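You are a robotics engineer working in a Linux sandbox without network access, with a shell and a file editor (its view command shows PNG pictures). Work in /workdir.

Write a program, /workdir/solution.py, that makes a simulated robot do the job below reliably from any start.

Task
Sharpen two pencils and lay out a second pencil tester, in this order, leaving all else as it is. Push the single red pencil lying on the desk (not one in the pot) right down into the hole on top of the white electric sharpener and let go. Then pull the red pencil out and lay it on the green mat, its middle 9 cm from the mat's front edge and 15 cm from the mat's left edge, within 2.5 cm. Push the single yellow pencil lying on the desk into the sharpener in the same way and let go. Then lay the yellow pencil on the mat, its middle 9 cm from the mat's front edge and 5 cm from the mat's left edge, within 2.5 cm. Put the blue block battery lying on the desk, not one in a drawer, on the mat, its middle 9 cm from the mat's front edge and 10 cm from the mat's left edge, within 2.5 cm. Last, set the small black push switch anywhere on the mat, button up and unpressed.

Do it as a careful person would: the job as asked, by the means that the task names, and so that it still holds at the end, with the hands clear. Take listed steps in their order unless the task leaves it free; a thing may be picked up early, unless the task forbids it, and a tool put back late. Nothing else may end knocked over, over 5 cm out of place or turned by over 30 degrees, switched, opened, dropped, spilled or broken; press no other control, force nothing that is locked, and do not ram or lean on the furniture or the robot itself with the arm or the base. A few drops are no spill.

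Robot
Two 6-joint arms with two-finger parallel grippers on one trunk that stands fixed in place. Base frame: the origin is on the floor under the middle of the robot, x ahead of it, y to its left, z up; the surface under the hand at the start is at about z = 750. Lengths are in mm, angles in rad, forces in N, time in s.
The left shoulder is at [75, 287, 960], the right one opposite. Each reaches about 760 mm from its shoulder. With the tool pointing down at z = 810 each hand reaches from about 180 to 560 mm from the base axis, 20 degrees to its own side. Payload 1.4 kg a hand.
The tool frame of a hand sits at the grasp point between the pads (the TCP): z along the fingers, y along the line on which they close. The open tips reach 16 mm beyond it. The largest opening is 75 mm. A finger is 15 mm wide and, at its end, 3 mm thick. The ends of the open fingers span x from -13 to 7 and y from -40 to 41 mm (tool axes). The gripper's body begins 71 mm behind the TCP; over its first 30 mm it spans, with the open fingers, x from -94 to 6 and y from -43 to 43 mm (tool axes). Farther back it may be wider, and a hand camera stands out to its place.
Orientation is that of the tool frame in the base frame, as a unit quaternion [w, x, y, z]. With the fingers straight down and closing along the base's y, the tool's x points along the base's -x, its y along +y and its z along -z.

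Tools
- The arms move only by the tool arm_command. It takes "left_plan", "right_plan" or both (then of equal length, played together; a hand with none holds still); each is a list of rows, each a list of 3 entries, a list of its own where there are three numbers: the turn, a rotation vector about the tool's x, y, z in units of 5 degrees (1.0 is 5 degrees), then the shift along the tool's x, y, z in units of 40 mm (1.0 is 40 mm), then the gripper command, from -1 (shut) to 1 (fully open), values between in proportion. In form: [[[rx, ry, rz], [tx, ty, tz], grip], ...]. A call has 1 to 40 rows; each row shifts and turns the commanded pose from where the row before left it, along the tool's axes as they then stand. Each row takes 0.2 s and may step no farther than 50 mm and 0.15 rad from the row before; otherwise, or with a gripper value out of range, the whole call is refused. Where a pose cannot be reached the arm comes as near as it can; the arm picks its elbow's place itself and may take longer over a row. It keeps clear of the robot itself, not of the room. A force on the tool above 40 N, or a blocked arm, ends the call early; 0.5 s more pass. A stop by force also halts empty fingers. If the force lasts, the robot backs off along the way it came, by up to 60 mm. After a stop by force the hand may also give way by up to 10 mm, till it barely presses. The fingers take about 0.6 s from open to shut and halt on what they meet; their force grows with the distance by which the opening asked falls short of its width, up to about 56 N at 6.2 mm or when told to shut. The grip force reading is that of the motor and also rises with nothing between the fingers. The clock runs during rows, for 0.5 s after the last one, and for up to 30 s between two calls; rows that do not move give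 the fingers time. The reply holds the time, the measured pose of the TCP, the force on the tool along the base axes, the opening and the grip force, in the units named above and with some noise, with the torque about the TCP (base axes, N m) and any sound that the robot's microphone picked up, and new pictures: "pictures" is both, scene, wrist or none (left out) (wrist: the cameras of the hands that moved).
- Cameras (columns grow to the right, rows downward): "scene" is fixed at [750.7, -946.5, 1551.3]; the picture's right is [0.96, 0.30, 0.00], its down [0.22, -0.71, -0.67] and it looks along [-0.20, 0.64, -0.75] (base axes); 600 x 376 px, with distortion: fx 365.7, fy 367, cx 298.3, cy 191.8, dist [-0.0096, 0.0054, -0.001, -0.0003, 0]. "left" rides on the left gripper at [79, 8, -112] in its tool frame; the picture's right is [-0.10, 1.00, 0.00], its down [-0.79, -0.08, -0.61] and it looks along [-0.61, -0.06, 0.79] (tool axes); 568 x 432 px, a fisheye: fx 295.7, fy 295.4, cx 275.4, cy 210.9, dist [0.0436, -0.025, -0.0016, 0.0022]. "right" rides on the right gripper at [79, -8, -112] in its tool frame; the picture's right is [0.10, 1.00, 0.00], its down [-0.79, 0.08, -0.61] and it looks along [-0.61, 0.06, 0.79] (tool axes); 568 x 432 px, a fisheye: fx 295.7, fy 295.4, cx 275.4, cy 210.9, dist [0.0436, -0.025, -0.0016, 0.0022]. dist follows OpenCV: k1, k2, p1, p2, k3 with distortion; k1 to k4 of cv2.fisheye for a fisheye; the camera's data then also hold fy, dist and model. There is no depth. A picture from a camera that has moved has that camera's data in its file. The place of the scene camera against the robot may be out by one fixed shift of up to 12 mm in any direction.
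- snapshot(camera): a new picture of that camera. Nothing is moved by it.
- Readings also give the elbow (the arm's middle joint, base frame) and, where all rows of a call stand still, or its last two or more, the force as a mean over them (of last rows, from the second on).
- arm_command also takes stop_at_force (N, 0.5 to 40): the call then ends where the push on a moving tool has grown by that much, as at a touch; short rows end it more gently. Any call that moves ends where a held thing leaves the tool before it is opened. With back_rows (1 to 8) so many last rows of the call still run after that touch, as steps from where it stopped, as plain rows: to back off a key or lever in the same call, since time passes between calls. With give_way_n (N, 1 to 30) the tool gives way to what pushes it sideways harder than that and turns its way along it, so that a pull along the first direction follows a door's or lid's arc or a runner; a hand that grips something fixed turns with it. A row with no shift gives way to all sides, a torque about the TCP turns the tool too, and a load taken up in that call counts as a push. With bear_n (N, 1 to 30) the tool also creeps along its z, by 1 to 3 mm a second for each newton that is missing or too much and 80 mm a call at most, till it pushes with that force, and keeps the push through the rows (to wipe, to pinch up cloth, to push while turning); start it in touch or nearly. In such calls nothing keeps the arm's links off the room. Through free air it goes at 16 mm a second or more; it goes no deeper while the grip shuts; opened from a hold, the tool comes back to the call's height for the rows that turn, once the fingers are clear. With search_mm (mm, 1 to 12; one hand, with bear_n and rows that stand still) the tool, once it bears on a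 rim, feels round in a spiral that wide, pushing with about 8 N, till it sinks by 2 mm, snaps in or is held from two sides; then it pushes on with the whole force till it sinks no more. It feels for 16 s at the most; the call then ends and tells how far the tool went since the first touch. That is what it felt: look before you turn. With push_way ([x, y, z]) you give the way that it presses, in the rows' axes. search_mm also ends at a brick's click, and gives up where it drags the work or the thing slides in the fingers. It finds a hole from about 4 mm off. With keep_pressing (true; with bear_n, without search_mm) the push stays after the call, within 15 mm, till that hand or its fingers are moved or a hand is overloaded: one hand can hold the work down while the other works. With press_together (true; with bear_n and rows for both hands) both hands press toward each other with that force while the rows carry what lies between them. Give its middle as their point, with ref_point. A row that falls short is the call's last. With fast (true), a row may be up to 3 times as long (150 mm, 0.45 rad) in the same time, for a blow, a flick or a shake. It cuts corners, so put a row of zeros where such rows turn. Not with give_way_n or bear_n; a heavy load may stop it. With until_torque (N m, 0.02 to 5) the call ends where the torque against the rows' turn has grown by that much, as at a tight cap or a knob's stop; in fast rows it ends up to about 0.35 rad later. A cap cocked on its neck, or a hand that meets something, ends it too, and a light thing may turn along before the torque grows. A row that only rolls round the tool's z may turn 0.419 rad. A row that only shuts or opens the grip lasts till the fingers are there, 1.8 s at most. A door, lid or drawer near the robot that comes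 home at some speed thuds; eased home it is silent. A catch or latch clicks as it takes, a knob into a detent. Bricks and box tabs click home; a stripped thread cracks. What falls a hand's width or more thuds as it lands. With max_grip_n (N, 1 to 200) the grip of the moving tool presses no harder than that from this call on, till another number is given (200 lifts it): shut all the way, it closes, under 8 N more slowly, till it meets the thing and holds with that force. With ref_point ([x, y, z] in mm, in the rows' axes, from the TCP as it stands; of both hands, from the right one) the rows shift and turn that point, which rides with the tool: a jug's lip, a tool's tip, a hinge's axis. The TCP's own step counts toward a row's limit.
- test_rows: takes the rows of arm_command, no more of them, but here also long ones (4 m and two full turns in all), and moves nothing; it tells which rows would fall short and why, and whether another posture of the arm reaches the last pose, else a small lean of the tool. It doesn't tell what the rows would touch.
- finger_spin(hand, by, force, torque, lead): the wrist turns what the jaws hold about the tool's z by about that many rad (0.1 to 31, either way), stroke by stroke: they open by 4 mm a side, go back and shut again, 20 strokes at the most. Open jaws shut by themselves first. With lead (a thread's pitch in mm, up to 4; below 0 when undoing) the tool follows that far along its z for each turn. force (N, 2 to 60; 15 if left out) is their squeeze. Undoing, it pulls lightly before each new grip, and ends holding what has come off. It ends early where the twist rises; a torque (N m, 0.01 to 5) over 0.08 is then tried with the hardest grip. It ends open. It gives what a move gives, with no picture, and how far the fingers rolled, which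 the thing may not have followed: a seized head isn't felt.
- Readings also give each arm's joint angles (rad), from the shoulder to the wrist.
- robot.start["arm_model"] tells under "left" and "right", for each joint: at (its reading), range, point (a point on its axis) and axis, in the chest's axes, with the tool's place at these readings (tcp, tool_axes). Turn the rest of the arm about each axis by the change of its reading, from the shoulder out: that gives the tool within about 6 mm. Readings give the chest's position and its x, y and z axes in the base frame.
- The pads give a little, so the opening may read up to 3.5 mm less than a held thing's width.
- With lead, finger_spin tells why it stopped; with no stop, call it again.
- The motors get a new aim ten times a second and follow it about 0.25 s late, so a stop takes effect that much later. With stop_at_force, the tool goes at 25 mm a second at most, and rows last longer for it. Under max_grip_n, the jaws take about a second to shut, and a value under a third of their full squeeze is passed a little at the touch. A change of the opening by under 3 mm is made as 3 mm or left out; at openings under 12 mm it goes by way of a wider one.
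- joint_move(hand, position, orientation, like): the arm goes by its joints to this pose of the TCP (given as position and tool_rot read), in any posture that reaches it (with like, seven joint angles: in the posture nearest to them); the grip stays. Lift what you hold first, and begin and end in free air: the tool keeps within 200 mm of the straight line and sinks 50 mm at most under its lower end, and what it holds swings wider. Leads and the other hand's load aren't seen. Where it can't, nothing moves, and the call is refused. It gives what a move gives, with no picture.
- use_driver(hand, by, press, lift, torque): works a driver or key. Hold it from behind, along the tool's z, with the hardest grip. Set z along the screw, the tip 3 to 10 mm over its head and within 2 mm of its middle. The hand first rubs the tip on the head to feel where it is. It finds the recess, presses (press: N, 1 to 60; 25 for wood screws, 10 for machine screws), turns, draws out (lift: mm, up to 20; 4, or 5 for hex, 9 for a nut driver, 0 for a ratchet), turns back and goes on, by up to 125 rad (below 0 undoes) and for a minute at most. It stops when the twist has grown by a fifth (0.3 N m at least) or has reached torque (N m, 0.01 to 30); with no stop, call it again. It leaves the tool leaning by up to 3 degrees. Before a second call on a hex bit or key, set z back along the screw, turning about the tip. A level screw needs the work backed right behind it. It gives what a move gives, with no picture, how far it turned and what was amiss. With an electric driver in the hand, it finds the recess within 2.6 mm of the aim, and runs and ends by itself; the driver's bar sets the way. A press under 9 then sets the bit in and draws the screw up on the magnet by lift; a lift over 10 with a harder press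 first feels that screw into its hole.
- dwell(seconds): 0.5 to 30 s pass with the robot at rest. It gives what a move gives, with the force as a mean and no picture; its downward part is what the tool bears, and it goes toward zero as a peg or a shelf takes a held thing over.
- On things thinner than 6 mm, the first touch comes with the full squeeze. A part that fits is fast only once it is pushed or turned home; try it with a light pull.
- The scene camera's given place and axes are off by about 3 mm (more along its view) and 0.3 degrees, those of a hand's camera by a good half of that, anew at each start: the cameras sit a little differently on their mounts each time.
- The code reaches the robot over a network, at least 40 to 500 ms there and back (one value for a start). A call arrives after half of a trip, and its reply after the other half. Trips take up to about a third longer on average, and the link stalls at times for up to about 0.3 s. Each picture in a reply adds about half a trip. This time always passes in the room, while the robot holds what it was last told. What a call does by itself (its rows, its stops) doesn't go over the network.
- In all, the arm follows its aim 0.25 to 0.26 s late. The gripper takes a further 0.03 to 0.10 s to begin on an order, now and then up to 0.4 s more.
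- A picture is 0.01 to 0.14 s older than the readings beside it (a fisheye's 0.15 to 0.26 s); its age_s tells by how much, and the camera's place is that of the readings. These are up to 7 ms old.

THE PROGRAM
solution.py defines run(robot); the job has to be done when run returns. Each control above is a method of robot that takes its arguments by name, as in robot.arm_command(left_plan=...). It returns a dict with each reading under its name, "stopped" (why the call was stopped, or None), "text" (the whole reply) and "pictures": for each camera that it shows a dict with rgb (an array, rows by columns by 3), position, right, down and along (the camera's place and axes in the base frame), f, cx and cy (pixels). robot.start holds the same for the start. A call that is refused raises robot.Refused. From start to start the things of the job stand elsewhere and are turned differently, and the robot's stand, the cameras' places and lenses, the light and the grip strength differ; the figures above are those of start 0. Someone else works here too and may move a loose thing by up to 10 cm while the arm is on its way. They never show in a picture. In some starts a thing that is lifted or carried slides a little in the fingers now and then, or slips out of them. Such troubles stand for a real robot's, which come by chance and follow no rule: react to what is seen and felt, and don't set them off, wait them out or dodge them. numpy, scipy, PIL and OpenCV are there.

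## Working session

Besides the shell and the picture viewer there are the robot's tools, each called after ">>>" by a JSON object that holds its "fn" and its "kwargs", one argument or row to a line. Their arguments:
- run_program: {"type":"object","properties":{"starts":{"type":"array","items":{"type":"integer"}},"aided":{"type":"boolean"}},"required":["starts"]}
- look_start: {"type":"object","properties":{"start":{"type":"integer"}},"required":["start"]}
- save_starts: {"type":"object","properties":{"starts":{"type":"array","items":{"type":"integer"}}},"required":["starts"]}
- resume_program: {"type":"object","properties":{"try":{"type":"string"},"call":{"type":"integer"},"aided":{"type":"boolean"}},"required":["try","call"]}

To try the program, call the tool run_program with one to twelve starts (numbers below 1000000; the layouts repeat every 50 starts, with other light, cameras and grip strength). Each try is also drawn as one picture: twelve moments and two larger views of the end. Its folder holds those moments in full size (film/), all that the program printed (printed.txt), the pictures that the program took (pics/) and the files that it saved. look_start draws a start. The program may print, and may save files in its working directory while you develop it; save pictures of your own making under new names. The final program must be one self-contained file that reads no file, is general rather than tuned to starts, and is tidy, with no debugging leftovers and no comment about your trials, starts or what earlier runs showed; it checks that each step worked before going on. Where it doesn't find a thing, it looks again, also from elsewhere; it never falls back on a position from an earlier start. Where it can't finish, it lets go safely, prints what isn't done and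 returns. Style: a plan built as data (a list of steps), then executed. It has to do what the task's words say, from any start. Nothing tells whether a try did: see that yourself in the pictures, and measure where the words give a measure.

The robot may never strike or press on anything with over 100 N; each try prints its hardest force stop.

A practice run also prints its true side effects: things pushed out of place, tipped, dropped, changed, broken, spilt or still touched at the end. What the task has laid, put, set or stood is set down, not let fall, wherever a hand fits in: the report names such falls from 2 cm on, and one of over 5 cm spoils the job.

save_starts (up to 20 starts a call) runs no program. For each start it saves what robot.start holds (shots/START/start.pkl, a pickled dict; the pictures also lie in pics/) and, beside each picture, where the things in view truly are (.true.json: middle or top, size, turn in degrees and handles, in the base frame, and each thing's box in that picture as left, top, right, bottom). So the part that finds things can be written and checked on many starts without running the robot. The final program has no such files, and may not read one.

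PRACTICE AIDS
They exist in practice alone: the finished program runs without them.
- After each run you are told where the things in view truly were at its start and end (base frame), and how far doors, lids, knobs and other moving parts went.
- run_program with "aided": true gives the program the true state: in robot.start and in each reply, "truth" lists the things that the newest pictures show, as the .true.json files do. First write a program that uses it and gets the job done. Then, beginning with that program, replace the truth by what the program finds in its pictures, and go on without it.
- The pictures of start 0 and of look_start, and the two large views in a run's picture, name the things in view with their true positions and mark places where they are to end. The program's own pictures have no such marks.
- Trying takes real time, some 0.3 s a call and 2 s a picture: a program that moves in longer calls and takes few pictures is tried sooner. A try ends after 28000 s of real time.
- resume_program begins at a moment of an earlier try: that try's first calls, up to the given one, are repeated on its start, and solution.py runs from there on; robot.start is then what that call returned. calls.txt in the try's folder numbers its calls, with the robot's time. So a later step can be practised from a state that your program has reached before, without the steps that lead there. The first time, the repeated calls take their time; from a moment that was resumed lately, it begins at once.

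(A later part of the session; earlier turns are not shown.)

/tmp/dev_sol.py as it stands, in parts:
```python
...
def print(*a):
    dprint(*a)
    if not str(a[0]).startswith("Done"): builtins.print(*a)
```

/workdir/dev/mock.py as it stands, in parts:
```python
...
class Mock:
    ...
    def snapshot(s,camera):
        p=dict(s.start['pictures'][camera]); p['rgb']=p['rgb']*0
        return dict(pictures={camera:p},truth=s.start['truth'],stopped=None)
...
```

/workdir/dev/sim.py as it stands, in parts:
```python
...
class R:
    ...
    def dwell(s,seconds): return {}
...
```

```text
truly, at the start (base frame, mm): blunt pencil middle [360.0, -62.0, 753.0], turned 0.0 degrees; sharpener hole top [540.0, 120.0, 810.0], turned -90.0 degrees; craft mat middle [716.0, -350.0, 751.0], turned -90.0 degrees; blunt pencil middle [406.0, -15.0, 753.0], turned 180.0 degrees; block battery middle [424.0, -150.0, 759.0], turned -90.0 degrees; push switch middle [211.0, -222.0, 753.0], turned -168.0 degrees; push switch button middle [211.0, -222.0, 759.0], slid to -0.0 (shut 0.0, open 2.0); electric pencil sharpener middle [540.0, 120.0, 798.0], turned -90.0 degrees; shavings drawer middle [525.0, 120.0, 764.0], slid to 0.0 (shut 0.0, open 48.0); beech block middle [453.0, 261.0, 754.0], turned -103.0 degrees; acrylic bar middle [487.0, 244.0, 752.0], turned -88.0 degrees; steel bar middle [521.0, 268.0, 752.0], turned -96.0 degrees; glued pencil middle [677.0, -268.0, 762.0], turned 9.0 degrees; glued pencil middle [681.0, -302.0, 762.0], turned 9.0 degrees; copper strip middle [555.0, 250.0, 751.0], turned -81.0 degrees; taped battery middle [694.0, -282.0, 762.0], turned -81.0 degrees
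truly, at the end (base frame, mm): blunt pencil middle [587.0, -196.0, 756.0], turned 159.0 degrees; sharpener hole top [540.0, 120.0, 810.0], turned -90.0 degrees; craft mat middle [716.0, -350.0, 751.0], turned -90.0 degrees; blunt pencil middle [581.0, -103.0, 756.0], turned 0.0 degrees; block battery middle [589.0, -148.0, 762.0], turned -90.0 degrees; push switch middle [531.0, -232.0, 756.0], turned 135.0 degrees; finished pencil tester middle [322.0, 500.0, 762.0], turned -90.0 degrees; beech block middle [453.0, 261.0, 754.0], turned -103.0 degrees; glass test dish middle [495.0, 370.0, 765.0], turned -90.0 degrees; water beaker middle [490.0, 475.0, 796.0], turned -90.0 degrees; acrylic bar middle [487.0, 244.0, 752.0], turned -88.0 degrees; steel bar middle [521.0, 268.0, 752.0], turned -96.0 degrees; roll of clear tape middle [470.0, 565.0, 759.0], turned -90.0 degrees; copper strip middle [555.0, 250.0, 751.0], turned -81.0 degrees; electric pencil sharpener middle [540.0, 120.0, 798.0], turned -90.0 degrees; shavings drawer middle [525.0, 120.0, 764.0], slid to 0.0 (shut 0.0, open 48.0)
truly, parts that move: push switch button slides from 0 (shut) to 2 (open) mm: -0 at the start, -0 to -0 on the way, -0 at the end; shavings drawer slides from 0 (shut) to 48 (open) mm: 0 at the start, 0 to 0 on the way, 0 at the end; tester button slides from 0 (shut) to 2 (open) mm: -0 at the start, -0 to -0 on the way, -0 at the end; top right parts cabinet drawer slides from 0 (shut) to 125 (open) mm: 0 at the start, 0 to 0 on the way, 0 at the end
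Done: look over the desk
Done: push the red pencil into the sharpener
Done: lay the red pencil on the mat
Done: push the yellow pencil into the sharpener
Done: lay the yellow pencil on the mat
Done: put the battery on the mat
Done: set the push switch on the mat
Done: check the layout

start 13404: the program ran to its end; ended at 326 s after 178 calls; force stops 0; side effects: none; picture: runs/062_start13404/film.png
truly, at the start (base frame, mm): blunt pencil middle [398.0, -110.0, 753.0], turned 0.0 degrees; sharpener hole top [540.0, 120.0, 810.0], turned -90.0 degrees; craft mat middle [716.0, -350.0, 751.0], turned -90.0 degrees; blunt pencil middle [391.0, -79.0, 753.0], turned 180.0 degrees; block battery middle [424.0, -150.0, 759.0], turned -90.0 degrees; push switch middle [286.0, -215.0, 753.0], turned -44.0 degrees; electric pencil sharpener middle [540.0, 120.0, 798.0], turned -90.0 degrees; shavings drawer middle [525.0, 120.0, 764.0], slid to 0.0 (shut 0.0, open 48.0); beech block middle [453.0, 261.0, 754.0], turned -103.0 degrees; acrylic bar middle [487.0, 244.0, 752.0], turned -88.0 degrees; steel bar middle [521.0, 268.0, 752.0], turned -96.0 degrees; copper strip middle [555.0, 250.0, 751.0], turned -81.0 degrees
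truly, at the end (base frame, mm): blunt pencil middle [582.0, -197.0, 756.0], turned 159.0 degrees; sharpener hole top [540.0, 120.0, 810.0], turned -90.0 degrees; craft mat middle [716.0, -350.0, 751.0], turned -90.0 degrees; blunt pencil middle [583.0, -106.0, 756.0], turned -2.0 degrees; block battery middle [583.0, -147.0, 762.0], turned -90.0 degrees; push switch middle [533.0, -229.0, 756.0], turned 0.0 degrees; finished pencil tester middle [322.0, 500.0, 762.0], turned -90.0 degrees; beech block middle [453.0, 261.0, 754.0], turned -103.0 degrees; glass test dish middle [495.0, 370.0, 765.0], turned -90.0 degrees; water beaker middle [490.0, 475.0, 796.0], turned -90.0 degrees; acrylic bar middle [487.0, 244.0, 752.0], turned -88.0 degrees; steel bar middle [521.0, 268.0, 752.0], turned -96.0 degrees; roll of clear tape middle [470.0, 565.0, 759.0], turned -90.0 degrees; copper strip middle [555.0, 250.0, 751.0], turned -81.0 degrees; electric pencil sharpener middle [540.0, 120.0, 798.0], turned -90.0 degrees; tape strip middle [549.0, -497.0, 754.0], its own corners [[529.0, -487.0, 754.0], [529.0, -506.0, 754.0], [568.0, -507.0, 758.0], [568.0, -488.0, 758.0]], 100% lying open
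truly, parts that move: shavings drawer slides from 0 (shut) to 48 (open) mm: 0 at the start, 0 to 0 on the way, 0 at the end; push switch button slides from 0 (shut) to 2 (open) mm: -0 at the start, -0 to -0 on the way, -0 at the end; tester button slides from 0 (shut) to 2 (open) mm: -0 at the start, -0 to -0 on the way, -0 at the end; top right parts cabinet drawer slides from 0 (shut) to 125 (open) mm: 0 at the start, 0 to 0 on the way, 0 at the end; sharpener power switch turns from -10 (shut) to 10 (open) degrees: 10 at the start, 10 to 10 on the way, 10 at the end; middle right parts cabinet drawer slides from 0 (shut) to 125 (open) mm: 0 at the start, 0 to 0 on the way, 0 at the end
Done: look over the desk
Done: push the red pencil into the sharpener
Done: lay the red pencil on the mat
Done: push the yellow pencil into the sharpener
Done: lay the yellow pencil on the mat
Done: put the battery on the mat
Done: set the push switch on the mat
Done: check the layout

start 13538: the program ran to its end; ended at 352 s after 186 calls; force stops 0; side effects: none; picture: runs/062_start13538/film.png
truly, at the start (base frame, mm): blunt pencil middle [323.0, -84.0, 753.0], turned 0.0 degrees; sharpener hole top [490.0, 120.0, 810.0], turned -90.0 degrees; craft mat middle [666.0, -350.0, 751.0], turned -90.0 degrees; blunt pencil middle [357.0, 25.0, 753.0], turned 180.0 degrees; block battery middle [374.0, -150.0, 759.0], turned -90.0 degrees; push switch middle [205.0, -79.0, 753.0], turned -137.0 degrees; electric pencil sharpener middle [490.0, 120.0, 798.0], turned -90.0 degrees; shavings drawer middle [475.0, 120.0, 764.0], slid to 0.0 (shut 0.0, open 48.0); beech block middle [403.0, 261.0, 754.0], turned -103.0 degrees; acrylic bar middle [437.0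, 244.0, 752.0], turned -88.0 degrees; steel bar middle [471.0, 268.0, 752.0], turned -96.0 degrees; copper strip middle [505.0, 250.0, 751.0], turned -81.0 degrees; glued pencil middle [627.0, -268.0, 762.0], turned 9.0 degrees; glass test dish middle [445.0, 370.0, 765.0], turned -90.0 degrees; glued pencil middle [631.0, -302.0, 762.0], turned 9.0 degrees; taped battery middle [644.0, -282.0, 762.0], turned -81.0 degrees
truly, at the end (base frame, mm): blunt pencil middle [532.0, -201.0, 756.0], turned 158.0 degrees; sharpener hole top [490.0, 120.0, 810.0], turned -90.0 degrees; craft mat middle [666.0, -350.0, 751.0], turned -90.0 degrees; blunt pencil middle [531.0, -107.0, 756.0], turned -1.0 degrees; block battery middle [535.0, -149.0, 762.0], turned -90.0 degrees; push switch middle [480.0, -227.0, 756.0], turned 90.0 degrees; finished pencil tester middle [272.0, 500.0, 762.0], turned -90.0 degrees; beech block middle [403.0, 261.0, 754.0], turned -103.0 degrees; glass test dish middle [445.0, 370.0, 765.0], turned -90.0 degrees; water beaker middle [440.0, 475.0, 796.0], turned -90.0 degrees; acrylic bar middle [437.0, 244.0, 752.0], turned -88.0 degrees; steel bar middle [471.0, 268.0, 752.0], turned -96.0 degrees; copper strip middle [505.0, 250.0, 751.0], turned -81.0 degrees; roll of clear tape middle [420.0, 565.0, 759.0], turned -90.0 degrees; electric pencil sharpener middle [490.0, 120.0, 798.0], turned -90.0 degrees; tape strip middle [499.0, -497.0, 754.0], its own corners [[479.0, -487.0, 754.0], [479.0, -506.0, 754.0], [518.0, -507.0, 758.0], [518.0, -488.0, 758.0]], 100% lying open
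truly, parts that move: shavings drawer slides from 0 (shut) to 48 (open) mm: 0 at the start, 0 to 0 on the way, 0 at the end; push switch button slides from 0 (shut) to 2 (open) mm: -0 at the start, -0 to -0 on the way, -0 at the end; tester button slides from 0 (shut) to 2 (open) mm: -0 at the start, -0 to -0 on the way, -0 at the end; sharpener power switch turns from -10 (shut) to 10 (open) degrees: 10 at the start, 10 to 10 on the way, 10 at the end; top right parts cabinet drawer slides from 0 (shut) to 125 (open) mm: 0 at the start, 0 to 0 on the way, 0 at the end; middle right parts cabinet drawer slides from 0 (shut) to 125 (open) mm: 0 at the start, 0 to 0 on the way, 0 at the end
Done: look over the desk
Done: push the red pencil into the sharpener
Done: lay the red pencil on the mat
Done: push the yellow pencil into the sharpener
Done: lay the yellow pencil on the mat
Done: put the battery on the mat
Done: set the push switch on the mat
Done: check the layout

start 13621: the program ran to its end; ended at 378 s after 192 calls; force stops 0; side effects: none; picture: runs/062_start13621/film.png
truly, at the start (base frame, mm): blunt pencil middle [410.0, -4.0, 753.0], turned 0.0 degrees; sharpener hole top [540.0, 170.0, 810.0], turned -90.0 degrees; craft mat middle [716.0, -300.0, 751.0], turned -90.0 degrees; blunt pencil middle [397.0, 32.0, 753.0], turned 180.0 degrees; block battery middle [424.0, -100.0, 759.0], turned -90.0 degrees; push switch middle [262.0, -106.0, 753.0], turned -109.0 degrees; electric pencil sharpener middle [540.0, 170.0, 798.0], turned -90.0 degrees; shavings drawer middle [525.0, 170.0, 764.0], slid to 0.0 (shut 0.0, open 48.0); beech block middle [453.0, 311.0, 754.0], turned -103.0 degrees; acrylic bar middle [487.0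, 294.0, 752.0], turned -88.0 degrees; steel bar middle [521.0, 318.0, 752.0], turned -96.0 degrees; copper strip middle [555.0, 300.0, 751.0], turned -81.0 degrees
truly, at the end (base frame, mm): blunt pencil middle [583.0, -152.0, 756.0], turned 158.0 degrees; sharpener hole top [540.0, 170.0, 810.0], turned -90.0 degrees; craft mat middle [716.0, -300.0, 751.0], turned -90.0 degrees; blunt pencil middle [580.0, -55.0, 756.0], turned -2.0 degrees; block battery middle [586.0, -98.0, 762.0], turned -90.0 degrees; push switch middle [530.0, -180.0, 756.0], turned 180.0 degrees; beech block middle [453.0, 311.0, 754.0], turned -103.0 degrees; finished pencil tester middle [322.0, 550.0, 762.0], turned -90.0 degrees; acrylic bar middle [487.0, 294.0, 752.0], turned -88.0 degrees; glass test dish middle [495.0, 420.0, 765.0], turned -90.0 degrees; water beaker middle [490.0, 525.0, 796.0], turned -90.0 degrees; steel bar middle [521.0, 318.0, 752.0], turned -96.0 degrees; electric pencil sharpener middle [540.0, 170.0, 798.0], turned -90.0 degrees; copper strip middle [555.0, 300.0, 751.0], turned -81.0 degrees; shavings drawer middle [525.0, 170.0, 764.0], slid to 0.0 (shut 0.0, open 48.0); tape strip middle [549.0, -447.0, 754.0], its own corners [[530.0, -437.0, 754.0], [529.0, -456.0, 754.0], [568.0, -457.0, 758.0], [568.0, -438.0, 758.0]], 100% lying open
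truly, parts that move: shavings drawer slides from 0 (shut) to 48 (open) mm: 0 at the start, 0 to 0 on the way, 0 at the end; push switch button slides from 0 (shut) to 2 (open) mm: -0 at the start, -0 to -0 on the way, -0 at the end; sharpener power switch turns from -10 (shut) to 10 (open) degrees: 10 at the start, 10 to 10 on the way, 10 at the end; top right parts cabinet drawer slides from 0 (shut) to 125 (open) mm: 0 at the start, 0 to 0 on the way, 0 at the end; tester button slides from 0 (shut) to 2 (open) mm: -0 at the start, -0 to -0 on the way, -0 at the end; middle right parts cabinet drawer slides from 0 (shut) to 125 (open) mm: 0 at the start, 0 to 0 on the way, 0 at the end
Done: look over the desk
Done: push the red pencil into the sharpener
Done: lay the red pencil on the mat
Done: push the yellow pencil into the sharpener
Done: lay the yellow pencil on the mat
Done: put the battery on the mat
Done: set the push switch on the mat
Done: check the layout

start 13730: the program ran to its end; ended at 388 s after 186 calls; force stops 0; side effects: none; picture: runs/062_start13730/film.png
truly, at the start (base frame, mm): blunt pencil middle [356.0, -5.0, 753.0], turned 0.0 degrees; sharpener hole top [540.0, 170.0, 810.0], turned -90.0 degrees; craft mat middle [716.0, -300.0, 751.0], turned -90.0 degrees; blunt pencil middle [392.0, 58.0, 753.0], turned 180.0 degrees; block battery middle [424.0, -100.0, 759.0], turned -90.0 degrees; push switch middle [335.0, -133.0, 753.0], turned 154.0 degrees; electric pencil sharpener middle [540.0, 170.0, 798.0], turned -90.0 degrees; shavings drawer middle [525.0, 170.0, 764.0], slid to 0.0 (shut 0.0, open 48.0); beech block middle [453.0, 311.0, 754.0], turned -103.0 degrees; acrylic bar middle [487.0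, 294.0, 752.0], turned -88.0 degrees; glued pencil middle [677.0, -218.0, 762.0], turned 9.0 degrees; glued pencil middle [681.0, -252.0, 762.0], turned 9.0 degrees; release card middle [551.0, -480.0, 753.0], turned -87.0 degrees; wire middle [686.0, -230.0, 772.0]; steel bar middle [521.0, 318.0, 752.0], turned -96.0 degrees; taped battery middle [694.0, -232.0, 762.0], turned -81.0 degrees
truly, at the end (base frame, mm): blunt pencil middle [592.0, -145.0, 756.0], turned 159.0 degrees; sharpener hole top [540.0, 170.0, 810.0], turned -90.0 degrees; craft mat middle [716.0, -300.0, 751.0], turned -90.0 degrees; blunt pencil middle [580.0, -56.0, 756.0], turned -1.0 degrees; block battery middle [585.0, -99.0, 762.0], turned -89.0 degrees; push switch middle [528.0, -161.0, 756.0], turned 179.0 degrees; beech block middle [453.0, 311.0, 754.0], turned -103.0 degrees; finished pencil tester middle [322.0, 550.0, 762.0], turned -90.0 degrees; acrylic bar middle [487.0, 294.0, 752.0], turned -88.0 degrees; glass test dish middle [495.0, 420.0, 765.0], turned -90.0 degrees; steel bar middle [521.0, 318.0, 752.0], turned -96.0 degrees; water beaker middle [490.0, 525.0, 796.0], turned -90.0 degrees; electric pencil sharpener middle [540.0, 170.0, 798.0], turned -90.0 degrees; copper strip middle [555.0, 300.0, 751.0], turned -81.0 degrees; shavings drawer middle [525.0, 170.0, 764.0], slid to 0.0 (shut 0.0, open 48.0); tape strip middle [549.0, -447.0, 754.0], its own corners [[529.0, -437.0, 754.0], [529.0, -456.0, 754.0], [568.0, -457.0, 758.0], [568.0, -438.0, 758.0]], 100% lying open
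truly, parts that move: shavings drawer slides from 0 (shut) to 48 (open) mm: 0 at the start, 0 to 0 on the way, 0 at the end; tester button slides from 0 (shut) to 2 (open) mm: -0 at the start, -0 to -0 on the way, -0 at the end; push switch button slides from 0 (shut) to 2 (open) mm: -0 at the start, -0 to -0 on the way, -0 at the end; top right parts cabinet drawer slides from 0 (shut) to 125 (open) mm: 0 at the start, 0 to 0 on the way, 0 at the end; sharpener power switch turns from -10 (shut) to 10 (open) degrees: 10 at the start, 10 to 10 on the way, 10 at the end; middle right parts cabinet drawer slides from 0 (shut) to 125 (open) mm: 0 at the start, 0 to 0 on the way, 0 at the end
Done: look over the desk
Done: push the red pencil into the sharpener
Done: lay the red pencil on the mat
Done: push the yellow pencil into the sharpener
Done: lay the yellow pencil on the mat
Done: put the battery on the mat
Done: set the push switch on the mat
Done: check the layout

start 13809: the program ran to its end; ended at 335 s after 167 calls; force stops 0; side effects: none; picture: runs/062_start13809/film.png
truly, at the start (base frame, mm): blunt pencil middle [302.0, 218.0, 753.0], turned 45.0 degrees; sharpener hole top [262.0, 502.0, 810.0], turned -45.0 degrees; craft mat middle [718.0, 294.0, 751.0], turned -45.0 degrees; blunt pencil middle [251.0, 282.0, 753.0], turned -135.0 degrees; block battery middle [371.0, 229.0, 759.0], turned -45.0 degrees; push switch middle [223.0, 60.0, 753.0], turned -9.0 degrees; electric pencil sharpener middle [262.0, 502.0, 798.0], turned -45.0 degrees; shavings drawer middle [251.0, 491.0, 764.0], slid to 0.0 (shut 0.0, open 48.0); acrylic bar middle [136.0, 552.0, 752.0], turned -43.0 degrees; beech block middle [100.0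, 540.0, 754.0], turned -58.0 degrees; steel bar middle [144.0, 593.0, 752.0], turned -51.0 degrees; copper strip middle [180.0, 605.0, 751.0], turned -36.0 degrees; sharpener cord middle [375.0, 626.0, 763.0]; block battery middle [470.0, 590.0, 774.0], turned -60.0 degrees; brass wool tin middle [774.0, -110.0, 766.0], turned -45.0 degrees
truly, at the end (base frame, mm): blunt pencil middle [520.0, 304.0, 756.0], turned 45.0 degrees; sharpener hole top [262.0, 502.0, 810.0], turned -45.0 degrees; craft mat middle [718.0, 294.0, 751.0], turned -45.0 degrees; blunt pencil middle [451.0, 377.0, 756.0], turned 45.0 degrees; block battery middle [484.0, 340.0, 762.0], turned -45.0 degrees; push switch middle [518.0, 236.0, 756.0], turned 90.0 degrees; electric pencil sharpener middle [262.0, 502.0, 798.0], turned -45.0 degrees; shavings drawer middle [251.0, 492.0, 764.0], slid to 0.0 (shut 0.0, open 48.0); acrylic bar middle [136.0, 552.0, 752.0], turned -43.0 degrees; beech block middle [100.0, 540.0, 754.0], turned -58.0 degrees; steel bar middle [144.0, 593.0, 752.0], turned -51.0 degrees; push switch button middle [518.0, 236.0, 762.0], slid to -0.0 (shut 0.0, open 2.0); sharpener cord middle [376.0, 626.0, 763.0]; block battery middle [470.0, 590.0, 774.0], turned -60.0 degrees; glass test dish middle [53.0, 647.0, 765.0], turned -45.0 degrees
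truly, parts that move: shavings drawer slides from 0 (shut) to 48 (open) mm: 0 at the start, 0 to 0 on the way, 0 at the end; push switch button slides from 0 (shut) to 2 (open) mm: -0 at the start, -0 to -0 on the way, -0 at the end; middle right parts cabinet drawer slides from 0 (shut) to 125 (open) mm: 0 at the start, 0 to 0 on the way, 0 at the end; sharpener power switch turns from -10 (shut) to 10 (open) degrees: 10 at the start, 10 to 10 on the way, 10 at the end; top right parts cabinet drawer slides from 0 (shut) to 125 (open) mm: 0 at the start, 0 to 0 on the way, 0 at the end; lamp button slides from 0 (shut) to 3 (open) mm: -0 at the start, -0 to -0 on the way, -0 at the end
Done: look over the desk
Done: push the red pencil into the sharpener
Done: lay the red pencil on the mat
Done: push the yellow pencil into the sharpener
Done: lay the yellow pencil on the mat
Done: put the battery on the mat
Done: set the push switch on the mat
Done: check the layout

start 13943: the program ran to its end; ended at 341 s after 183 calls; force stops 0; side effects: none; picture: runs/062_start13943/film.png
truly, at the start (base frame, mm): blunt pencil middle [369.0, -91.0, 753.0], turned 0.0 degrees; sharpener hole top [540.0, 120.0, 810.0], turned -90.0 degrees; craft mat middle [716.0, -350.0, 751.0], turned -90.0 degrees; blunt pencil middle [367.0, 29.0, 753.0], turned 180.0 degrees; block battery middle [424.0, -150.0, 759.0], turned -90.0 degrees; push switch middle [350.0, -181.0, 753.0], turned -56.0 degrees; electric pencil sharpener middle [540.0, 120.0, 798.0], turned -90.0 degrees; shavings drawer middle [525.0, 120.0, 764.0], slid to 0.0 (shut 0.0, open 48.0); beech block middle [453.0, 261.0, 754.0], turned -103.0 degrees; acrylic bar middle [487.0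, 244.0, 752.0], turned -88.0 degrees; steel bar middle [521.0, 268.0, 752.0], turned -96.0 degrees; copper strip middle [555.0, 250.0, 751.0], turned -81.0 degrees
truly, at the end (base frame, mm): blunt pencil middle [586.0, -199.0, 756.0], turned 159.0 degrees; sharpener hole top [540.0, 120.0, 810.0], turned -90.0 degrees; craft mat middle [716.0, -350.0, 751.0], turned -90.0 degrees; blunt pencil middle [581.0, -107.0, 756.0], turned -1.0 degrees; block battery middle [588.0, -147.0, 762.0], turned -91.0 degrees; push switch middle [532.0, -230.0, 756.0], turned 1.0 degrees; finished pencil tester middle [322.0, 500.0, 762.0], turned -90.0 degrees; beech block middle [453.0, 261.0, 754.0], turned -103.0 degrees; water beaker middle [490.0, 475.0, 796.0], turned -90.0 degrees; glass test dish middle [495.0, 370.0, 765.0], turned -90.0 degrees; acrylic bar middle [487.0, 244.0, 752.0], turned -88.0 degrees; steel bar middle [521.0, 268.0, 752.0], turned -96.0 degrees; roll of clear tape middle [470.0, 565.0, 759.0], turned -90.0 degrees; copper strip middle [555.0, 250.0, 751.0], turned -81.0 degrees; tape strip middle [549.0, -497.0, 754.0], its own corners [[529.0, -487.0, 754.0], [529.0, -506.0, 754.0], [568.0, -507.0, 758.0], [568.0, -488.0, 758.0]], 100% lying open; electric pencil sharpener middle [540.0, 120.0, 798.0], turned -90.0 degrees
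truly, parts that move: shavings drawer slides from 0 (shut) to 48 (open) mm: 0 at the start, 0 to 0 on the way, 0 at the end; push switch button slides from 0 (shut) to 2 (open) mm: -0 at the start, -0 to -0 on the way, -0 at the end; top right parts cabinet drawer slides from 0 (shut) to 125 (open) mm: 0 at the start, 0 to 0 on the way, 0 at the end; lamp head turns from -40 (shut) to 40 (open) degrees: 0 at the start, 0 to 0 on the way, 0 at the end; tester button slides from 0 (shut) to 2 (open) mm: -0 at the start, -0 to -0 on the way, -0 at the end; sharpener power switch turns from -10 (shut) to 10 (open) degrees: 10 at the start, 10 to 10 on the way, 10 at the end; middle right parts cabinet drawer slides from 0 (shut) to 125 (open) mm: 0 at the start, 0 to 0 on the way, 0 at the end
Done: look over the desk
Done: push the red pencil into the sharpener
Done: lay the red pencil on the mat
Done: push the yellow pencil into the sharpener
Done: lay the yellow pencil on the mat
Done: put the battery on the mat
Done: set the push switch on the mat
Done: check the layout

start 14023: the program ran to its end; ended at 2762 s after 978 calls; force stops 0; side effects: blunt pencil was dropped, not set down; blunt pencil was let fall 20 cm into its place; picture: runs/062_start14023/film.png
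truly, at the start (base frame, mm): blunt pencil middle [382.0, -80.0, 753.0], turned 0.0 degrees; sharpener hole top [540.0, 120.0, 810.0], turned -90.0 degrees; craft mat middle [716.0, -350.0, 751.0], turned -90.0 degrees; blunt pencil middle [392.0, 18.0, 753.0], turned 180.0 degrees; block battery middle [424.0, -150.0, 759.0], turned -90.0 degrees; push switch middle [302.0, -217.0, 753.0], turned -64.0 degrees; electric pencil sharpener middle [540.0, 120.0, 798.0], turned -90.0 degrees; shavings drawer middle [525.0, 120.0, 764.0], slid to 0.0 (shut 0.0, open 48.0); beech block middle [453.0, 261.0, 754.0], turned -103.0 degrees; acrylic bar middle [487.0, 244.0, 752.0], turned -88.0 degrees; steel bar middle [521.0, 268.0, 752.0], turned -96.0 degrees; copper strip middle [555.0, 250.0, 751.0], turned -81.0 degrees; glued pencil middle [677.0, -268.0, 762.0], turned 9.0 degrees; glued pencil middle [681.0, -302.0, 762.0], turned 9.0 degrees; release card middle [551.0, -530.0, 753.0], turned -87.0 degrees; wire middle [686.0, -280.0, 772.0]
truly, at the end (base frame, mm): blunt pencil middle [584.0, -198.0, 756.0], turned 158.0 degrees; sharpener hole top [540.0, 120.0, 810.0], turned -90.0 degrees; craft mat middle [716.0, -350.0, 751.0], turned -90.0 degrees; blunt pencil middle [721.0, 415.0, 768.0], turned -57.0 degrees; block battery middle [424.0, -150.0, 759.0], turned -90.0 degrees; push switch middle [302.0, -217.0, 753.0], turned -64.0 degrees; finished pencil tester middle [322.0, 500.0, 762.0], turned -90.0 degrees; beech block middle [453.0, 261.0, 754.0], turned -103.0 degrees; water beaker middle [490.0, 475.0, 796.0], turned -90.0 degrees; glass test dish middle [495.0, 370.0, 765.0], turned -90.0 degrees; acrylic bar middle [487.0, 244.0,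 752.0], turned -88.0 degrees; steel bar middle [521.0, 268.0, 752.0], turned -96.0 degrees; roll of clear tape middle [470.0, 565.0, 759.0], turned -90.0 degrees; copper strip middle [555.0, 250.0, 751.0], turned -81.0 degrees; electric pencil sharpener middle [540.0, 120.0, 798.0], turned -90.0 degrees; shavings drawer middle [525.0, 120.0, 764.0], slid to 0.0 (shut 0.0, open 48.0)
truly, parts that move: shavings drawer slides from 0 (shut) to 48 (open) mm: 0 at the start, 0 to 0 on the way, 0 at the end; push switch button slides from 0 (shut) to 2 (open) mm: -0 at the start, -0 to -0 on the way, -0 at the end; tester button slides from 0 (shut) to 2 (open) mm: -0 at the start, -0 to -0 on the way, -0 at the end; top right parts cabinet drawer slides from 0 (shut) to 125 (open) mm: 0 at the start, 0 to 0 on the way, 0 at the end; middle right parts cabinet drawer slides from 0 (shut) to 125 (open) mm: 0 at the start, 0 to 0 on the way, 0 at the end; sharpener power switch turns from -10 (shut) to 10 (open) degrees: 10 at the start, 10 to 10 on the way, 10 at the end; top third parts cabinet drawer slides from 0 (shut) to 125 (open) mm: 0 at the start, 0 to 0 on the way, 0 at the end; lamp button slides from 0 (shut) to 3 (open) mm: -0 at the start, -0 to -0 on the way, -0 at the end
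Done: look over the desk
Done: push the red pencil into the sharpener
Done: lay the red pencil on the mat
Trouble: the right arm was stopped: stopped in row 16 (right hand): the held thing left the tool; the commanded pose is now the measured one
Trouble: the yellow pencil is nowhere to be seen
Trouble: the yellow pencil is nowhere to be seen
Trouble: the yellow pencil is nowhere to be seen
Trouble: the yellow pencil is nowhere to be seen
Trouble: the yellow pencil is nowhere to be seen
Trouble: the yellow pencil is nowhere to be seen
Trouble: the yellow pencil is nowhere to be seen
Trouble: the yellow pencil is nowhere to be seen
Trouble: the yellow pencil is nowhere to be seen
Trouble: the yellow pencil is nowhere to be seen
Trouble: the yellow pencil is nowhere to be seen
Trouble: the yellow pencil is nowhere to be seen
Trouble: the yellow pencil is nowhere to be seen
Trouble: the yellow pencil is nowhere to be seen
Not done: push the yellow pencil into the sharpener; lay the yellow pencil on the mat; put the battery on the mat; set the push switch on the mat; check the layout

start 14148: the program ran to its end; ended at 329 s after 171 calls; force stops 0; side effects: none; picture: runs/062_start14148/film.png
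truly, at the start (base frame, mm): blunt pencil middle [370.0, -109.0, 753.0], turned 0.0 degrees; sharpener hole top [540.0, 120.0, 810.0], turned -90.0 degrees; craft mat middle [716.0, -350.0, 751.0], turned -90.0 degrees; blunt pencil middle [395.0, -36.0, 753.0], turned 180.0 degrees; block battery middle [424.0, -150.0, 759.0], turned -90.0 degrees; push switch middle [322.0, -270.0, 753.0], turned -162.0 degrees; electric pencil sharpener middle [540.0, 120.0, 798.0], turned -90.0 degrees; shavings drawer middle [525.0, 120.0, 764.0], slid to 0.0 (shut 0.0, open 48.0); beech block middle [453.0, 261.0, 754.0], turned -103.0 degrees; acrylic bar middle [487.0, 244.0, 752.0], turned -88.0 degrees; steel bar middle [521.0, 268.0, 752.0], turned -96.0 degrees; glued pencil middle [677.0, -268.0, 762.0], turned 9.0 degrees; copper strip middle [555.0, 250.0, 751.0], turned -81.0 degrees; wire middle [686.0, -280.0, 772.0]; glued pencil middle [681.0, -302.0, 762.0], turned 9.0 degrees; taped battery middle [694.0, -282.0, 762.0], turned -81.0 degrees
truly, at the end (base frame, mm): blunt pencil middle [571.0, -198.0, 756.0], turned 159.0 degrees; sharpener hole top [540.0, 120.0, 810.0], turned -90.0 degrees; craft mat middle [716.0, -350.0, 751.0], turned -90.0 degrees; blunt pencil middle [579.0, -105.0, 756.0], turned 0.0 degrees; block battery middle [586.0, -148.0, 762.0], turned -89.0 degrees; push switch middle [532.0, -248.0, 756.0], turned -180.0 degrees; finished pencil tester middle [322.0, 500.0, 762.0], turned -90.0 degrees; beech block middle [453.0, 261.0, 754.0], turned -103.0 degrees; glass test dish middle [495.0, 370.0, 765.0], turned -90.0 degrees; water beaker middle [490.0, 475.0, 796.0], turned -90.0 degrees; acrylic bar middle [487.0, 244.0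, 752.0], turned -88.0 degrees; steel bar middle [521.0, 268.0, 752.0], turned -96.0 degrees; roll of clear tape middle [470.0, 565.0, 759.0], turned -90.0 degrees; copper strip middle [555.0, 250.0, 751.0], turned -81.0 degrees; electric pencil sharpener middle [540.0, 120.0, 798.0], turned -90.0 degrees; tape strip middle [549.0, -497.0, 754.0], its own corners [[529.0, -487.0, 754.0], [529.0, -506.0, 754.0], [568.0, -507.0, 758.0], [568.0, -488.0, 758.0]], 100% lying open
truly, parts that move: shavings drawer slides from 0 (shut) to 48 (open) mm: 0 at the start, 0 to 0 on the way, 0 at the end; push switch button slides from 0 (shut) to 2 (open) mm: -0 at the start, -0 to -0 on the way, -0 at the end; top right parts cabinet drawer slides from 0 (shut) to 125 (open) mm: 0 at the start, 0 to 0 on the way, 0 at the end; middle right parts cabinet drawer slides from 0 (shut) to 125 (open) mm: 0 at the start, 0 to 0 on the way, 0 at the end; sharpener power switch turns from -10 (shut) to 10 (open) degrees: 10 at the start, 10 to 10 on the way, 10 at the end; tester button slides from 0 (shut) to 2 (open) mm: -0 at the start, -0 to -0 on the way, -0 at the end
Done: look over the desk
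Done: push the red pencil into the sharpener
Done: lay the red pencil on the mat
Done: push the yellow pencil into the sharpener
Done: lay the yellow pencil on the mat
Done: put the battery on the mat
Done: set the push switch on the mat
Done: check the layout
```

View /workdir/runs/062_start14023/film.png

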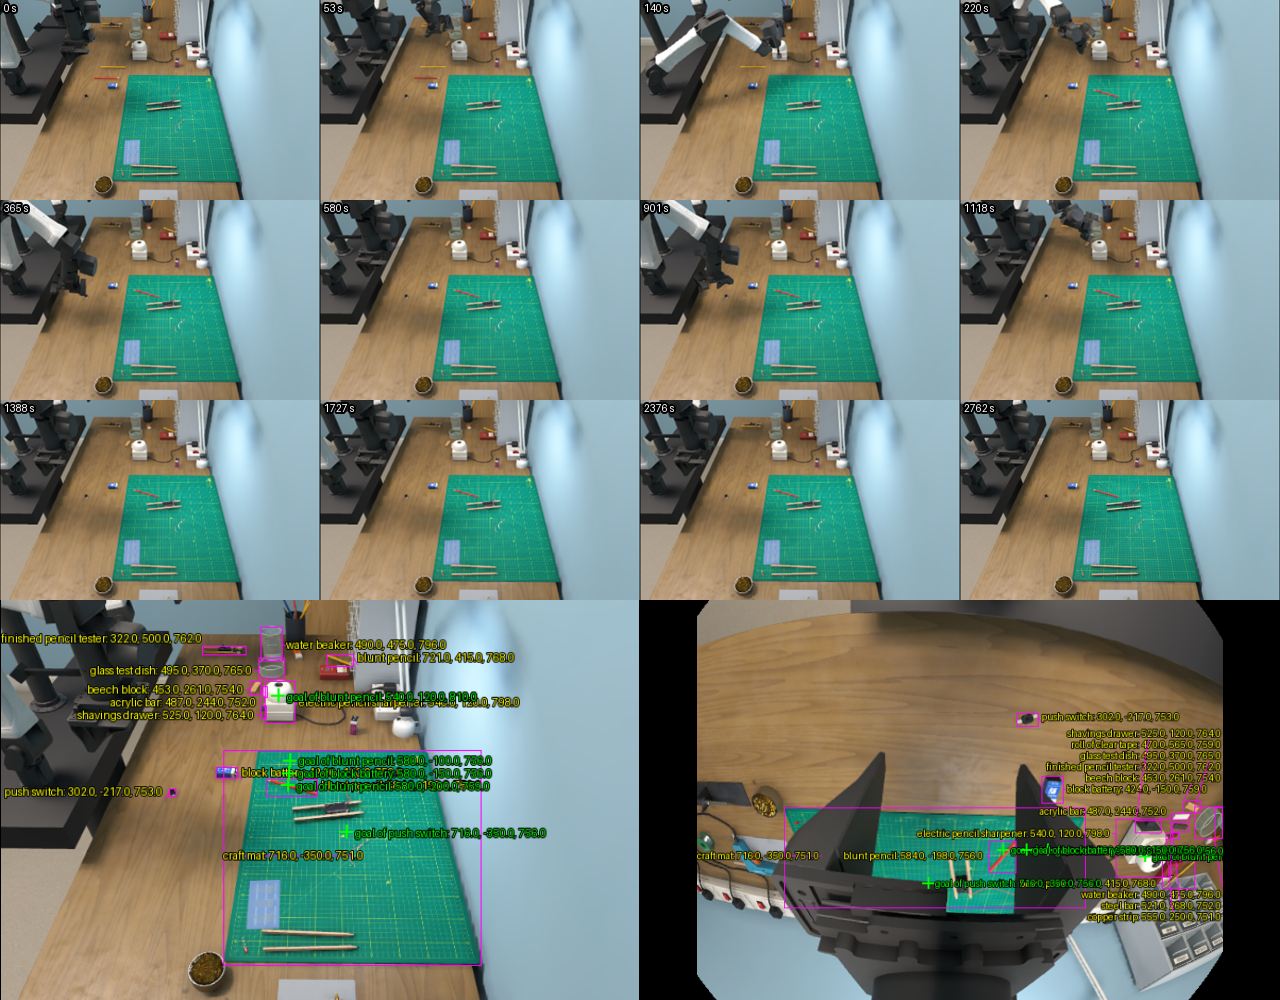

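```bash
cd /workdir && d=runs/062_start14023; sed -n 70,125p $d/calls.txt | tr '\n' ';'; echo; ls $d/film | tr '\n' ' '; echo; ls $d/pics | head -80 | tr '\n' ' '; cat dev/mm.py
```

```text
70 159.3 s arm_command;71 160.8 s arm_command;72 162.6 s arm_command;73 164.0 s arm_command;74 164.3 s snapshot;75 168.0 s arm_command;76 171.2 s arm_command;77 171.6 s snapshot;78 174.6 s arm_command;79 174.9 s snapshot;80 177.1 s arm_command;81 178.9 s arm_command;82 180.3 s arm_command;83 181.4 s arm_command;84 182.9 s arm_command;85 184.3 s arm_command;86 185.3 s arm_command;87 186.8 s arm_command;88 188.8 s arm_command;89 193.3 s arm_command;90 194.4 s joint_move;91 195.8 s arm_command;92 197.6 s arm_command;93 203.4 s arm_command;94 207.9 s arm_command;95 208.2 s snapshot;96 218.1 s arm_command;97 220.3 s arm_command;98 220.7 s snapshot;99 225.4 s arm_command;100 225.8 s snapshot;101 229.1 s arm_command;102 229.5 s snapshot;103 235.3 s arm_command;104 235.7 s snapshot;105 239.3 s arm_command;106 239.7 s snapshot;107 251.0 s arm_command;108 256.5 s arm_command;109 256.8 s snapshot;110 260.0 s arm_command;111 260.3 s snapshot;112 270.8 s arm_command;113 271.1 s snapshot;114 274.8 s arm_command;115 275.1 s snapshot;116 281.2 s arm_command;117 281.6 s snapshot;118 284.5 s arm_command;119 284.9 s snapshot;120 290.6 s arm_command;121 294.8 s arm_command;122 295.1 s snapshot;123 298.0 s arm_command;124 298.3 s snapshot;125 302.3 s arm_command;
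00_0s.png 01_53s.png 02_140s.png 03_220s.png 04_365s.png 05_580s.png 06_901s.png 07_1118s.png 08_1388s.png 09_1727s.png 10_2376s.png 11_2762s.png 
000_left.json 000_left.png 000_right.json 000_right.png 000_scene.json 000_scene.png 004_left.json 004_left.png 007_left.json 007_left.png 009_left.json 009_left.png 014_right.json 014_right.png 017_right.json 017_right.png 020_right.json 020_right.png 022_right.json 022_right.png 027_left.json 027_left.png 031_left.json 031_left.png 033_left.json 033_left.png 044_left.json 044_left.png 047_right.json 047_right.png 052_right.json 052_right.png 054_right.json 054_right.png 067_left.json 067_left.png 068_right.json 068_right.png 074_right.json 074_right.png 082_right.json 082_right.png 096_right.json 096_right.png 1002_left.json 1002_left.png 1004_left.json 1004_left.png 1006_left.json 1006_left.png 1008_left.json 1008_left.png 100_right.json 100_right.png 1010_left.json 1010_left.png 1012_left.json 1012_left.png 1014_left.json 1014_left.png 1017_right.json 1017_right.png 1019_right.json 1019_right.png 1021_right.json 1021_right.png 1023_right.json 1023_right.png 1026_left.json 1026_left.png 1028_left.json 1028_left.png 102_right.json 102_right.png 1031_right.json 1031_right.png 1033_right.json 1033_right.png 1035_right.json 1035_right.png import sys, cv2, numpy as np, glob
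d=sys.argv[1]; names=sys.argv[2:]
ims=[]
for n in names:
    f=glob.glob(f'runs/{d}/pics/{int(n):03d}_*.png')[0]
    im=cv2.imread(f); im=cv2.resize(im,(568,432)) if im.shape[0]!=432 else im
    cv2.putText(im,f.split('/')[-1][:-4],(5,20),0,0.6,(0,255,255),2); ims.append(im)
while len(ims)%3: ims.append(np.zeros_like(ims[0]))
cv2.imwrite('dev/m.png',np.vstack([np.hstack(ims[i:i+3]) for i in range(0,len(ims),3)]))
```

```bash
cd /workdir && cat > solution.py <<'E'
def run(robot):
    s = robot.start
    print(s.get("text"))
    for c in ("scene", "right", "left"):
        robot.snapshot(camera=c)
    print(robot.dwell(seconds=0.5)["text"])
    robot.snapshot(camera="scene")
E
```

```text
(no output)
```

>>> {"fn": "resume_program", "kwargs": {
  "try": "062_start14023",
  "call": 88
}}

```text
start 14023: the program ran to its end; ended at 192 s after 5 calls; force stops 0; side effects: blunt pencil is still touched; picture: runs/063_start14023/film.png
truly, at the start (base frame, mm): blunt pencil middle [382.0, -80.0, 753.0], turned 0.0 degrees; sharpener hole top [540.0, 120.0, 810.0], turned -90.0 degrees; craft mat middle [716.0, -350.0, 751.0], turned -90.0 degrees; blunt pencil middle [392.0, 18.0, 753.0], turned 180.0 degrees; block battery middle [424.0, -150.0, 759.0], turned -90.0 degrees; push switch middle [302.0, -217.0, 753.0], turned -64.0 degrees; electric pencil sharpener middle [540.0, 120.0, 798.0], turned -90.0 degrees; shavings drawer middle [525.0, 120.0, 764.0], slid to 0.0 (shut 0.0, open 48.0); beech block middle [453.0, 261.0, 754.0], turned -103.0 degrees; acrylic bar middle [487.0, 244.0, 752.0], turned -88.0 degrees; steel bar middle [521.0, 268.0, 752.0], turned -96.0 degrees; copper strip middle [555.0, 250.0, 751.0], turned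 -81.0 degrees; glued pencil middle [677.0, -268.0, 762.0], turned 9.0 degrees; glued pencil middle [681.0, -302.0, 762.0], turned 9.0 degrees; release card middle [551.0, -530.0, 753.0], turned -87.0 degrees; wire middle [686.0, -280.0, 772.0]
truly, at the end (base frame, mm): blunt pencil middle [584.0, -198.0, 756.0], turned 158.0 degrees; sharpener hole top [540.0, 120.0, 810.0], turned -90.0 degrees; craft mat middle [716.0, -350.0, 751.0], turned -90.0 degrees; blunt pencil middle [388.0, 11.0, 820.0], turned 180.0 degrees; block battery middle [424.0, -150.0, 759.0], turned -90.0 degrees; push switch middle [302.0, -217.0, 753.0], turned -64.0 degrees; shavings drawer middle [525.0, 120.0, 764.0], slid to 0.0 (shut 0.0, open 48.0); electric pencil sharpener middle [540.0, 120.0, 798.0], turned -90.0 degrees; acrylic bar middle [487.0, 244.0, 752.0], turned -88.0 degrees; beech block middle [453.0, 261.0, 754.0], turned -103.0 degrees; copper strip middle [555.0, 250.0, 751.0], turned -81.0 degrees; steel bar middle [521.0, 268.0, 752.0], turned -96.0 degrees; finished pencil tester middle [322.0, 500.0, 762.0], turned -90.0 degrees; sharpener cord middle [708.0, 127.0, 763.0]; block battery middle [750.0, 35.0, 774.0], turned -105.0 degrees; water beaker middle [490.0, 475.0, 796.0], turned -90.0 degrees
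truly, parts that move: shavings drawer slides from 0 (shut) to 48 (open) mm: 0 at the start, 0 to 0 on the way, 0 at the end; tester button slides from 0 (shut) to 2 (open) mm: -0 at the start, -0 to -0 on the way, -0 at the end
time: 188.8
left_position: [246.9, 340.5, 1011.8]
left_tool_rot: [0.0, 0.001, 1.0, 0.001]
left_wrist_force: [-0.1, -0.6, 0.2]
left_torque: [-0.02, -0.06, -0.01]
left_gripper_width: 35.6
left_finger_force: 0.1
left_joint angles: [-0.173, -0.138, 0.0, 1.827, 1.45, 1.573, -0.173]
left_elbow: [44.0, 297.0, 1222.0]
right_position: [408.8, 15.6, 838.3]
right_tool_rot: [0.012, -0.013, 0.997, 0.07]
right_wrist_force: [0.3, 0.0, -2.0]
right_torque: [-0.02, -0.02, -0.05]
right_gripper_width: 6.5
right_finger_force: 56.4
right_joint angles: [0.646, 0.925, 0.0, 1.049, 1.065, 1.473, 0.625]
right_elbow: [243.9, -160.8, 1119.0]
right joints allow a turn about the tool's z of: [1.396, -2.793]
chest position: [-0.1, -0.0, 960.0]
chest axes: [[1.0, 0.0, 0.0], [0.0, 1.0, 0.0], [0.0, 0.0, 1.0]]
time: 191.5
left_position: [246.9, 340.5, 1011.8]
left_tool_rot: [0.0, 0.001, 1.0, 0.001]
left_wrist_force: [0.6, -0.6, 0.3]
left_mean force: [0.73, 0.0, 0.13]
left_torque: [0.0, -0.04, 0.02]
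left_gripper_width: 35.6
left_finger_force: 0.0
left_joint angles: [-0.173, -0.138, 0.0, 1.827, 1.45, 1.573, -0.173]
left_elbow: [44.0, 297.0, 1222.0]
right_position: [409.0, 15.6, 838.6]
right_tool_rot: [0.013, -0.013, 0.997, 0.07]
right_wrist_force: [-0.2, 0.6, -1.2]
right_mean force: [0.15, 0.67, -2.15]
right_torque: [-0.01, -0.03, 0.0]
right_gripper_width: 6.5
right_finger_force: 56.6
right_joint angles: [0.646, 0.925, 0.0, 1.049, 1.065, 1.473, 0.625]
right_elbow: [243.9, -160.8, 1119.0]
chest position: [-0.1, -0.0, 960.0]
chest axes: [[1.0, 0.0, 0.0], [0.0, 1.0, 0.0], [0.0, 0.0, 1.0]]
```

>>> {"fn": "resume_program", "kwargs": {
  "try": "062_start14023",
  "call": 89
}}

```text
start 14023: the program ran to its end; ended at 197 s after 5 calls; force stops 0; side effects: blunt pencil is still touched; picture: runs/064_start14023/film.png
truly, at the start (base frame, mm): blunt pencil middle [382.0, -80.0, 753.0], turned 0.0 degrees; sharpener hole top [540.0, 120.0, 810.0], turned -90.0 degrees; craft mat middle [716.0, -350.0, 751.0], turned -90.0 degrees; blunt pencil middle [392.0, 18.0, 753.0], turned 180.0 degrees; block battery middle [424.0, -150.0, 759.0], turned -90.0 degrees; push switch middle [302.0, -217.0, 753.0], turned -64.0 degrees; electric pencil sharpener middle [540.0, 120.0, 798.0], turned -90.0 degrees; shavings drawer middle [525.0, 120.0, 764.0], slid to 0.0 (shut 0.0, open 48.0); beech block middle [453.0, 261.0, 754.0], turned -103.0 degrees; acrylic bar middle [487.0, 244.0, 752.0], turned -88.0 degrees; steel bar middle [521.0, 268.0, 752.0], turned -96.0 degrees; copper strip middle [555.0, 250.0, 751.0], turned -81.0 degrees; glued pencil middle [677.0, -268.0, 762.0], turned 9.0 degrees; glued pencil middle [681.0, -302.0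, 762.0], turned 9.0 degrees; release card middle [551.0, -530.0, 753.0], turned -87.0 degrees; wire middle [686.0, -280.0, 772.0]
truly, at the end (base frame, mm): blunt pencil middle [584.0, -198.0, 756.0], turned 158.0 degrees; sharpener hole top [540.0, 120.0, 810.0], turned -90.0 degrees; craft mat middle [716.0, -350.0, 751.0], turned -90.0 degrees; blunt pencil middle [540.0, 125.0, 960.0], turned -67.0 degrees; block battery middle [424.0, -150.0, 759.0], turned -90.0 degrees; push switch middle [302.0, -217.0, 753.0], turned -64.0 degrees; electric pencil sharpener middle [540.0, 120.0, 798.0], turned -90.0 degrees; shavings drawer middle [525.0, 120.0, 764.0], slid to 0.0 (shut 0.0, open 48.0); copper strip middle [555.0, 250.0, 751.0], turned -81.0 degrees; acrylic bar middle [487.0, 244.0, 752.0], turned -88.0 degrees; steel bar middle [521.0, 268.0, 752.0], turned -96.0 degrees; sharpener cord middle [708.0, 127.0, 763.0]; beech block middle [453.0, 261.0, 754.0], turned -103.0 degrees; tester button middle [317.0, 500.0, 777.0], slid to -0.0 (shut 0.0, open 2.0); block battery middle [750.0, 35.0, 774.0], turned -105.0 degrees; finished pencil tester middle [322.0, 500.0, 762.0], turned -90.0 degrees
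truly, parts that move: shavings drawer slides from 0 (shut) to 48 (open) mm: 0 at the start, 0 to 0 on the way, 0 at the end; tester button slides from 0 (shut) to 2 (open) mm: -0 at the start, -0 to -0 on the way, -0 at the end
time: 193.5
left_position: [246.9, 340.5, 1011.8]
left_tool_rot: [0.0, 0.001, 1.0, 0.001]
left_wrist_force: [-0.2, -0.6, 0.1]
left_torque: [-0.02, -0.06, -0.01]
left_gripper_width: 35.6
left_finger_force: 0.1
left_joint angles: [-0.173, -0.138, 0.0, 1.827, 1.45, 1.573, -0.173]
left_elbow: [44.0, 297.0, 1222.0]
right_position: [534.9, 114.5, 994.3]
right_tool_rot: [0.564, -0.461, 0.521, 0.445]
right_wrist_force: [-2.4, -1.5, 0.9]
right_torque: [0.02, 0.03, -0.09]
right_gripper_width: 6.5
right_finger_force: 56.4
right_joint angles: [0.515, 0.801, 0.0, 1.48, -0.763, 0.695, -0.017]
right_elbow: [242.9, -196.8, 1144.0]
right joints allow a turn about the tool's z of: [1.92, -1.92]
chest position: [-0.1, -0.0, 960.0]
chest axes: [[1.0, 0.0, 0.0], [0.0, 1.0, 0.0], [0.0, 0.0, 1.0]]
time: 196.3
left_position: [246.8, 340.5, 1011.8]
left_tool_rot: [0.0, 0.001, 1.0, 0.001]
left_wrist_force: [1.0, -0.1, 0.7]
left_mean force: [0.63, -0.29, 0.16]
left_torque: [-0.04, -0.05, 0.02]
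left_gripper_width: 35.6
left_finger_force: 0.0
left_joint angles: [-0.173, -0.138, 0.0, 1.827, 1.45, 1.573, -0.173]
left_elbow: [44.0, 297.0, 1222.0]
right_position: [535.0, 114.4, 994.0]
right_tool_rot: [0.564, -0.46, 0.522, 0.445]
right_wrist_force: [-1.5, -0.1, 1.4]
right_mean force: [-1.23, -0.22, 1.43]
right_torque: [-0.01, 0.03, -0.01]
right_gripper_width: 6.5
right_finger_force: 56.0
right_joint angles: [0.515, 0.803, 0.0, 1.482, -0.763, 0.695, -0.017]
right_elbow: [242.9, -196.8, 1144.0]
chest position: [-0.1, -0.0, 960.0]
chest axes: [[1.0, 0.0, 0.0], [0.0, 1.0, 0.0], [0.0, 0.0, 1.0]]
```

```bash
cd /workdir && cp /tmp/final_F.py solution.py; ls runs/063*/pics runs/064*/pics | tr '\n' ' '; python3 - <<'E'
import cv2,glob,numpy as np
ims=[]
for d in ('063','064'):
    for c in ('right','scene'):
        f=sorted(glob.glob(f'runs/{d}_start14023/pics/*_{c}.png'))[-1]; im=cv2.imread(f)
        im=im[130:400,110:460] if c=='right' else im[0:200,100:360]
        ims.append(cv2.resize(im,(700,540),interpolation=cv2.INTER_CUBIC))
cv2.imwrite('dev/m.png',np.vstack([np.hstack(ims[:2]),np.hstack(ims[2:])]))
E
grep -n "Thing(" src/*.py
```

```text
runs/063_start14023/pics: 115_scene.json 115_scene.png 116_right.json 116_right.png 117_left.json 117_left.png 119_scene.json 119_scene.png  runs/064_start14023/pics: 117_scene.json 117_scene.png 118_right.json 118_right.png 119_left.json 119_left.png 121_scene.json 121_scene.png src/c1_find.py:48:        return Thing(self.name, (self.length, self.width, self.height), self.level, look, self.enough, True)
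src/c1_find.py:54:    return Thing(paint + " pencil", (length, 7, 7), 3.5, look, 0.4, pencil=True)
src/c1_find.py:60:BATTERY = Thing("block battery", (49, 26, 17), 17, [
src/c1_find.py:63:SWITCH = Thing("push switch", (31, 13, 6), 3, [
src/c1_find.py:66:HOLE = Thing("sharpener's hole", (40, 40, 0), HOLE_Z - DESK_Z, [
```

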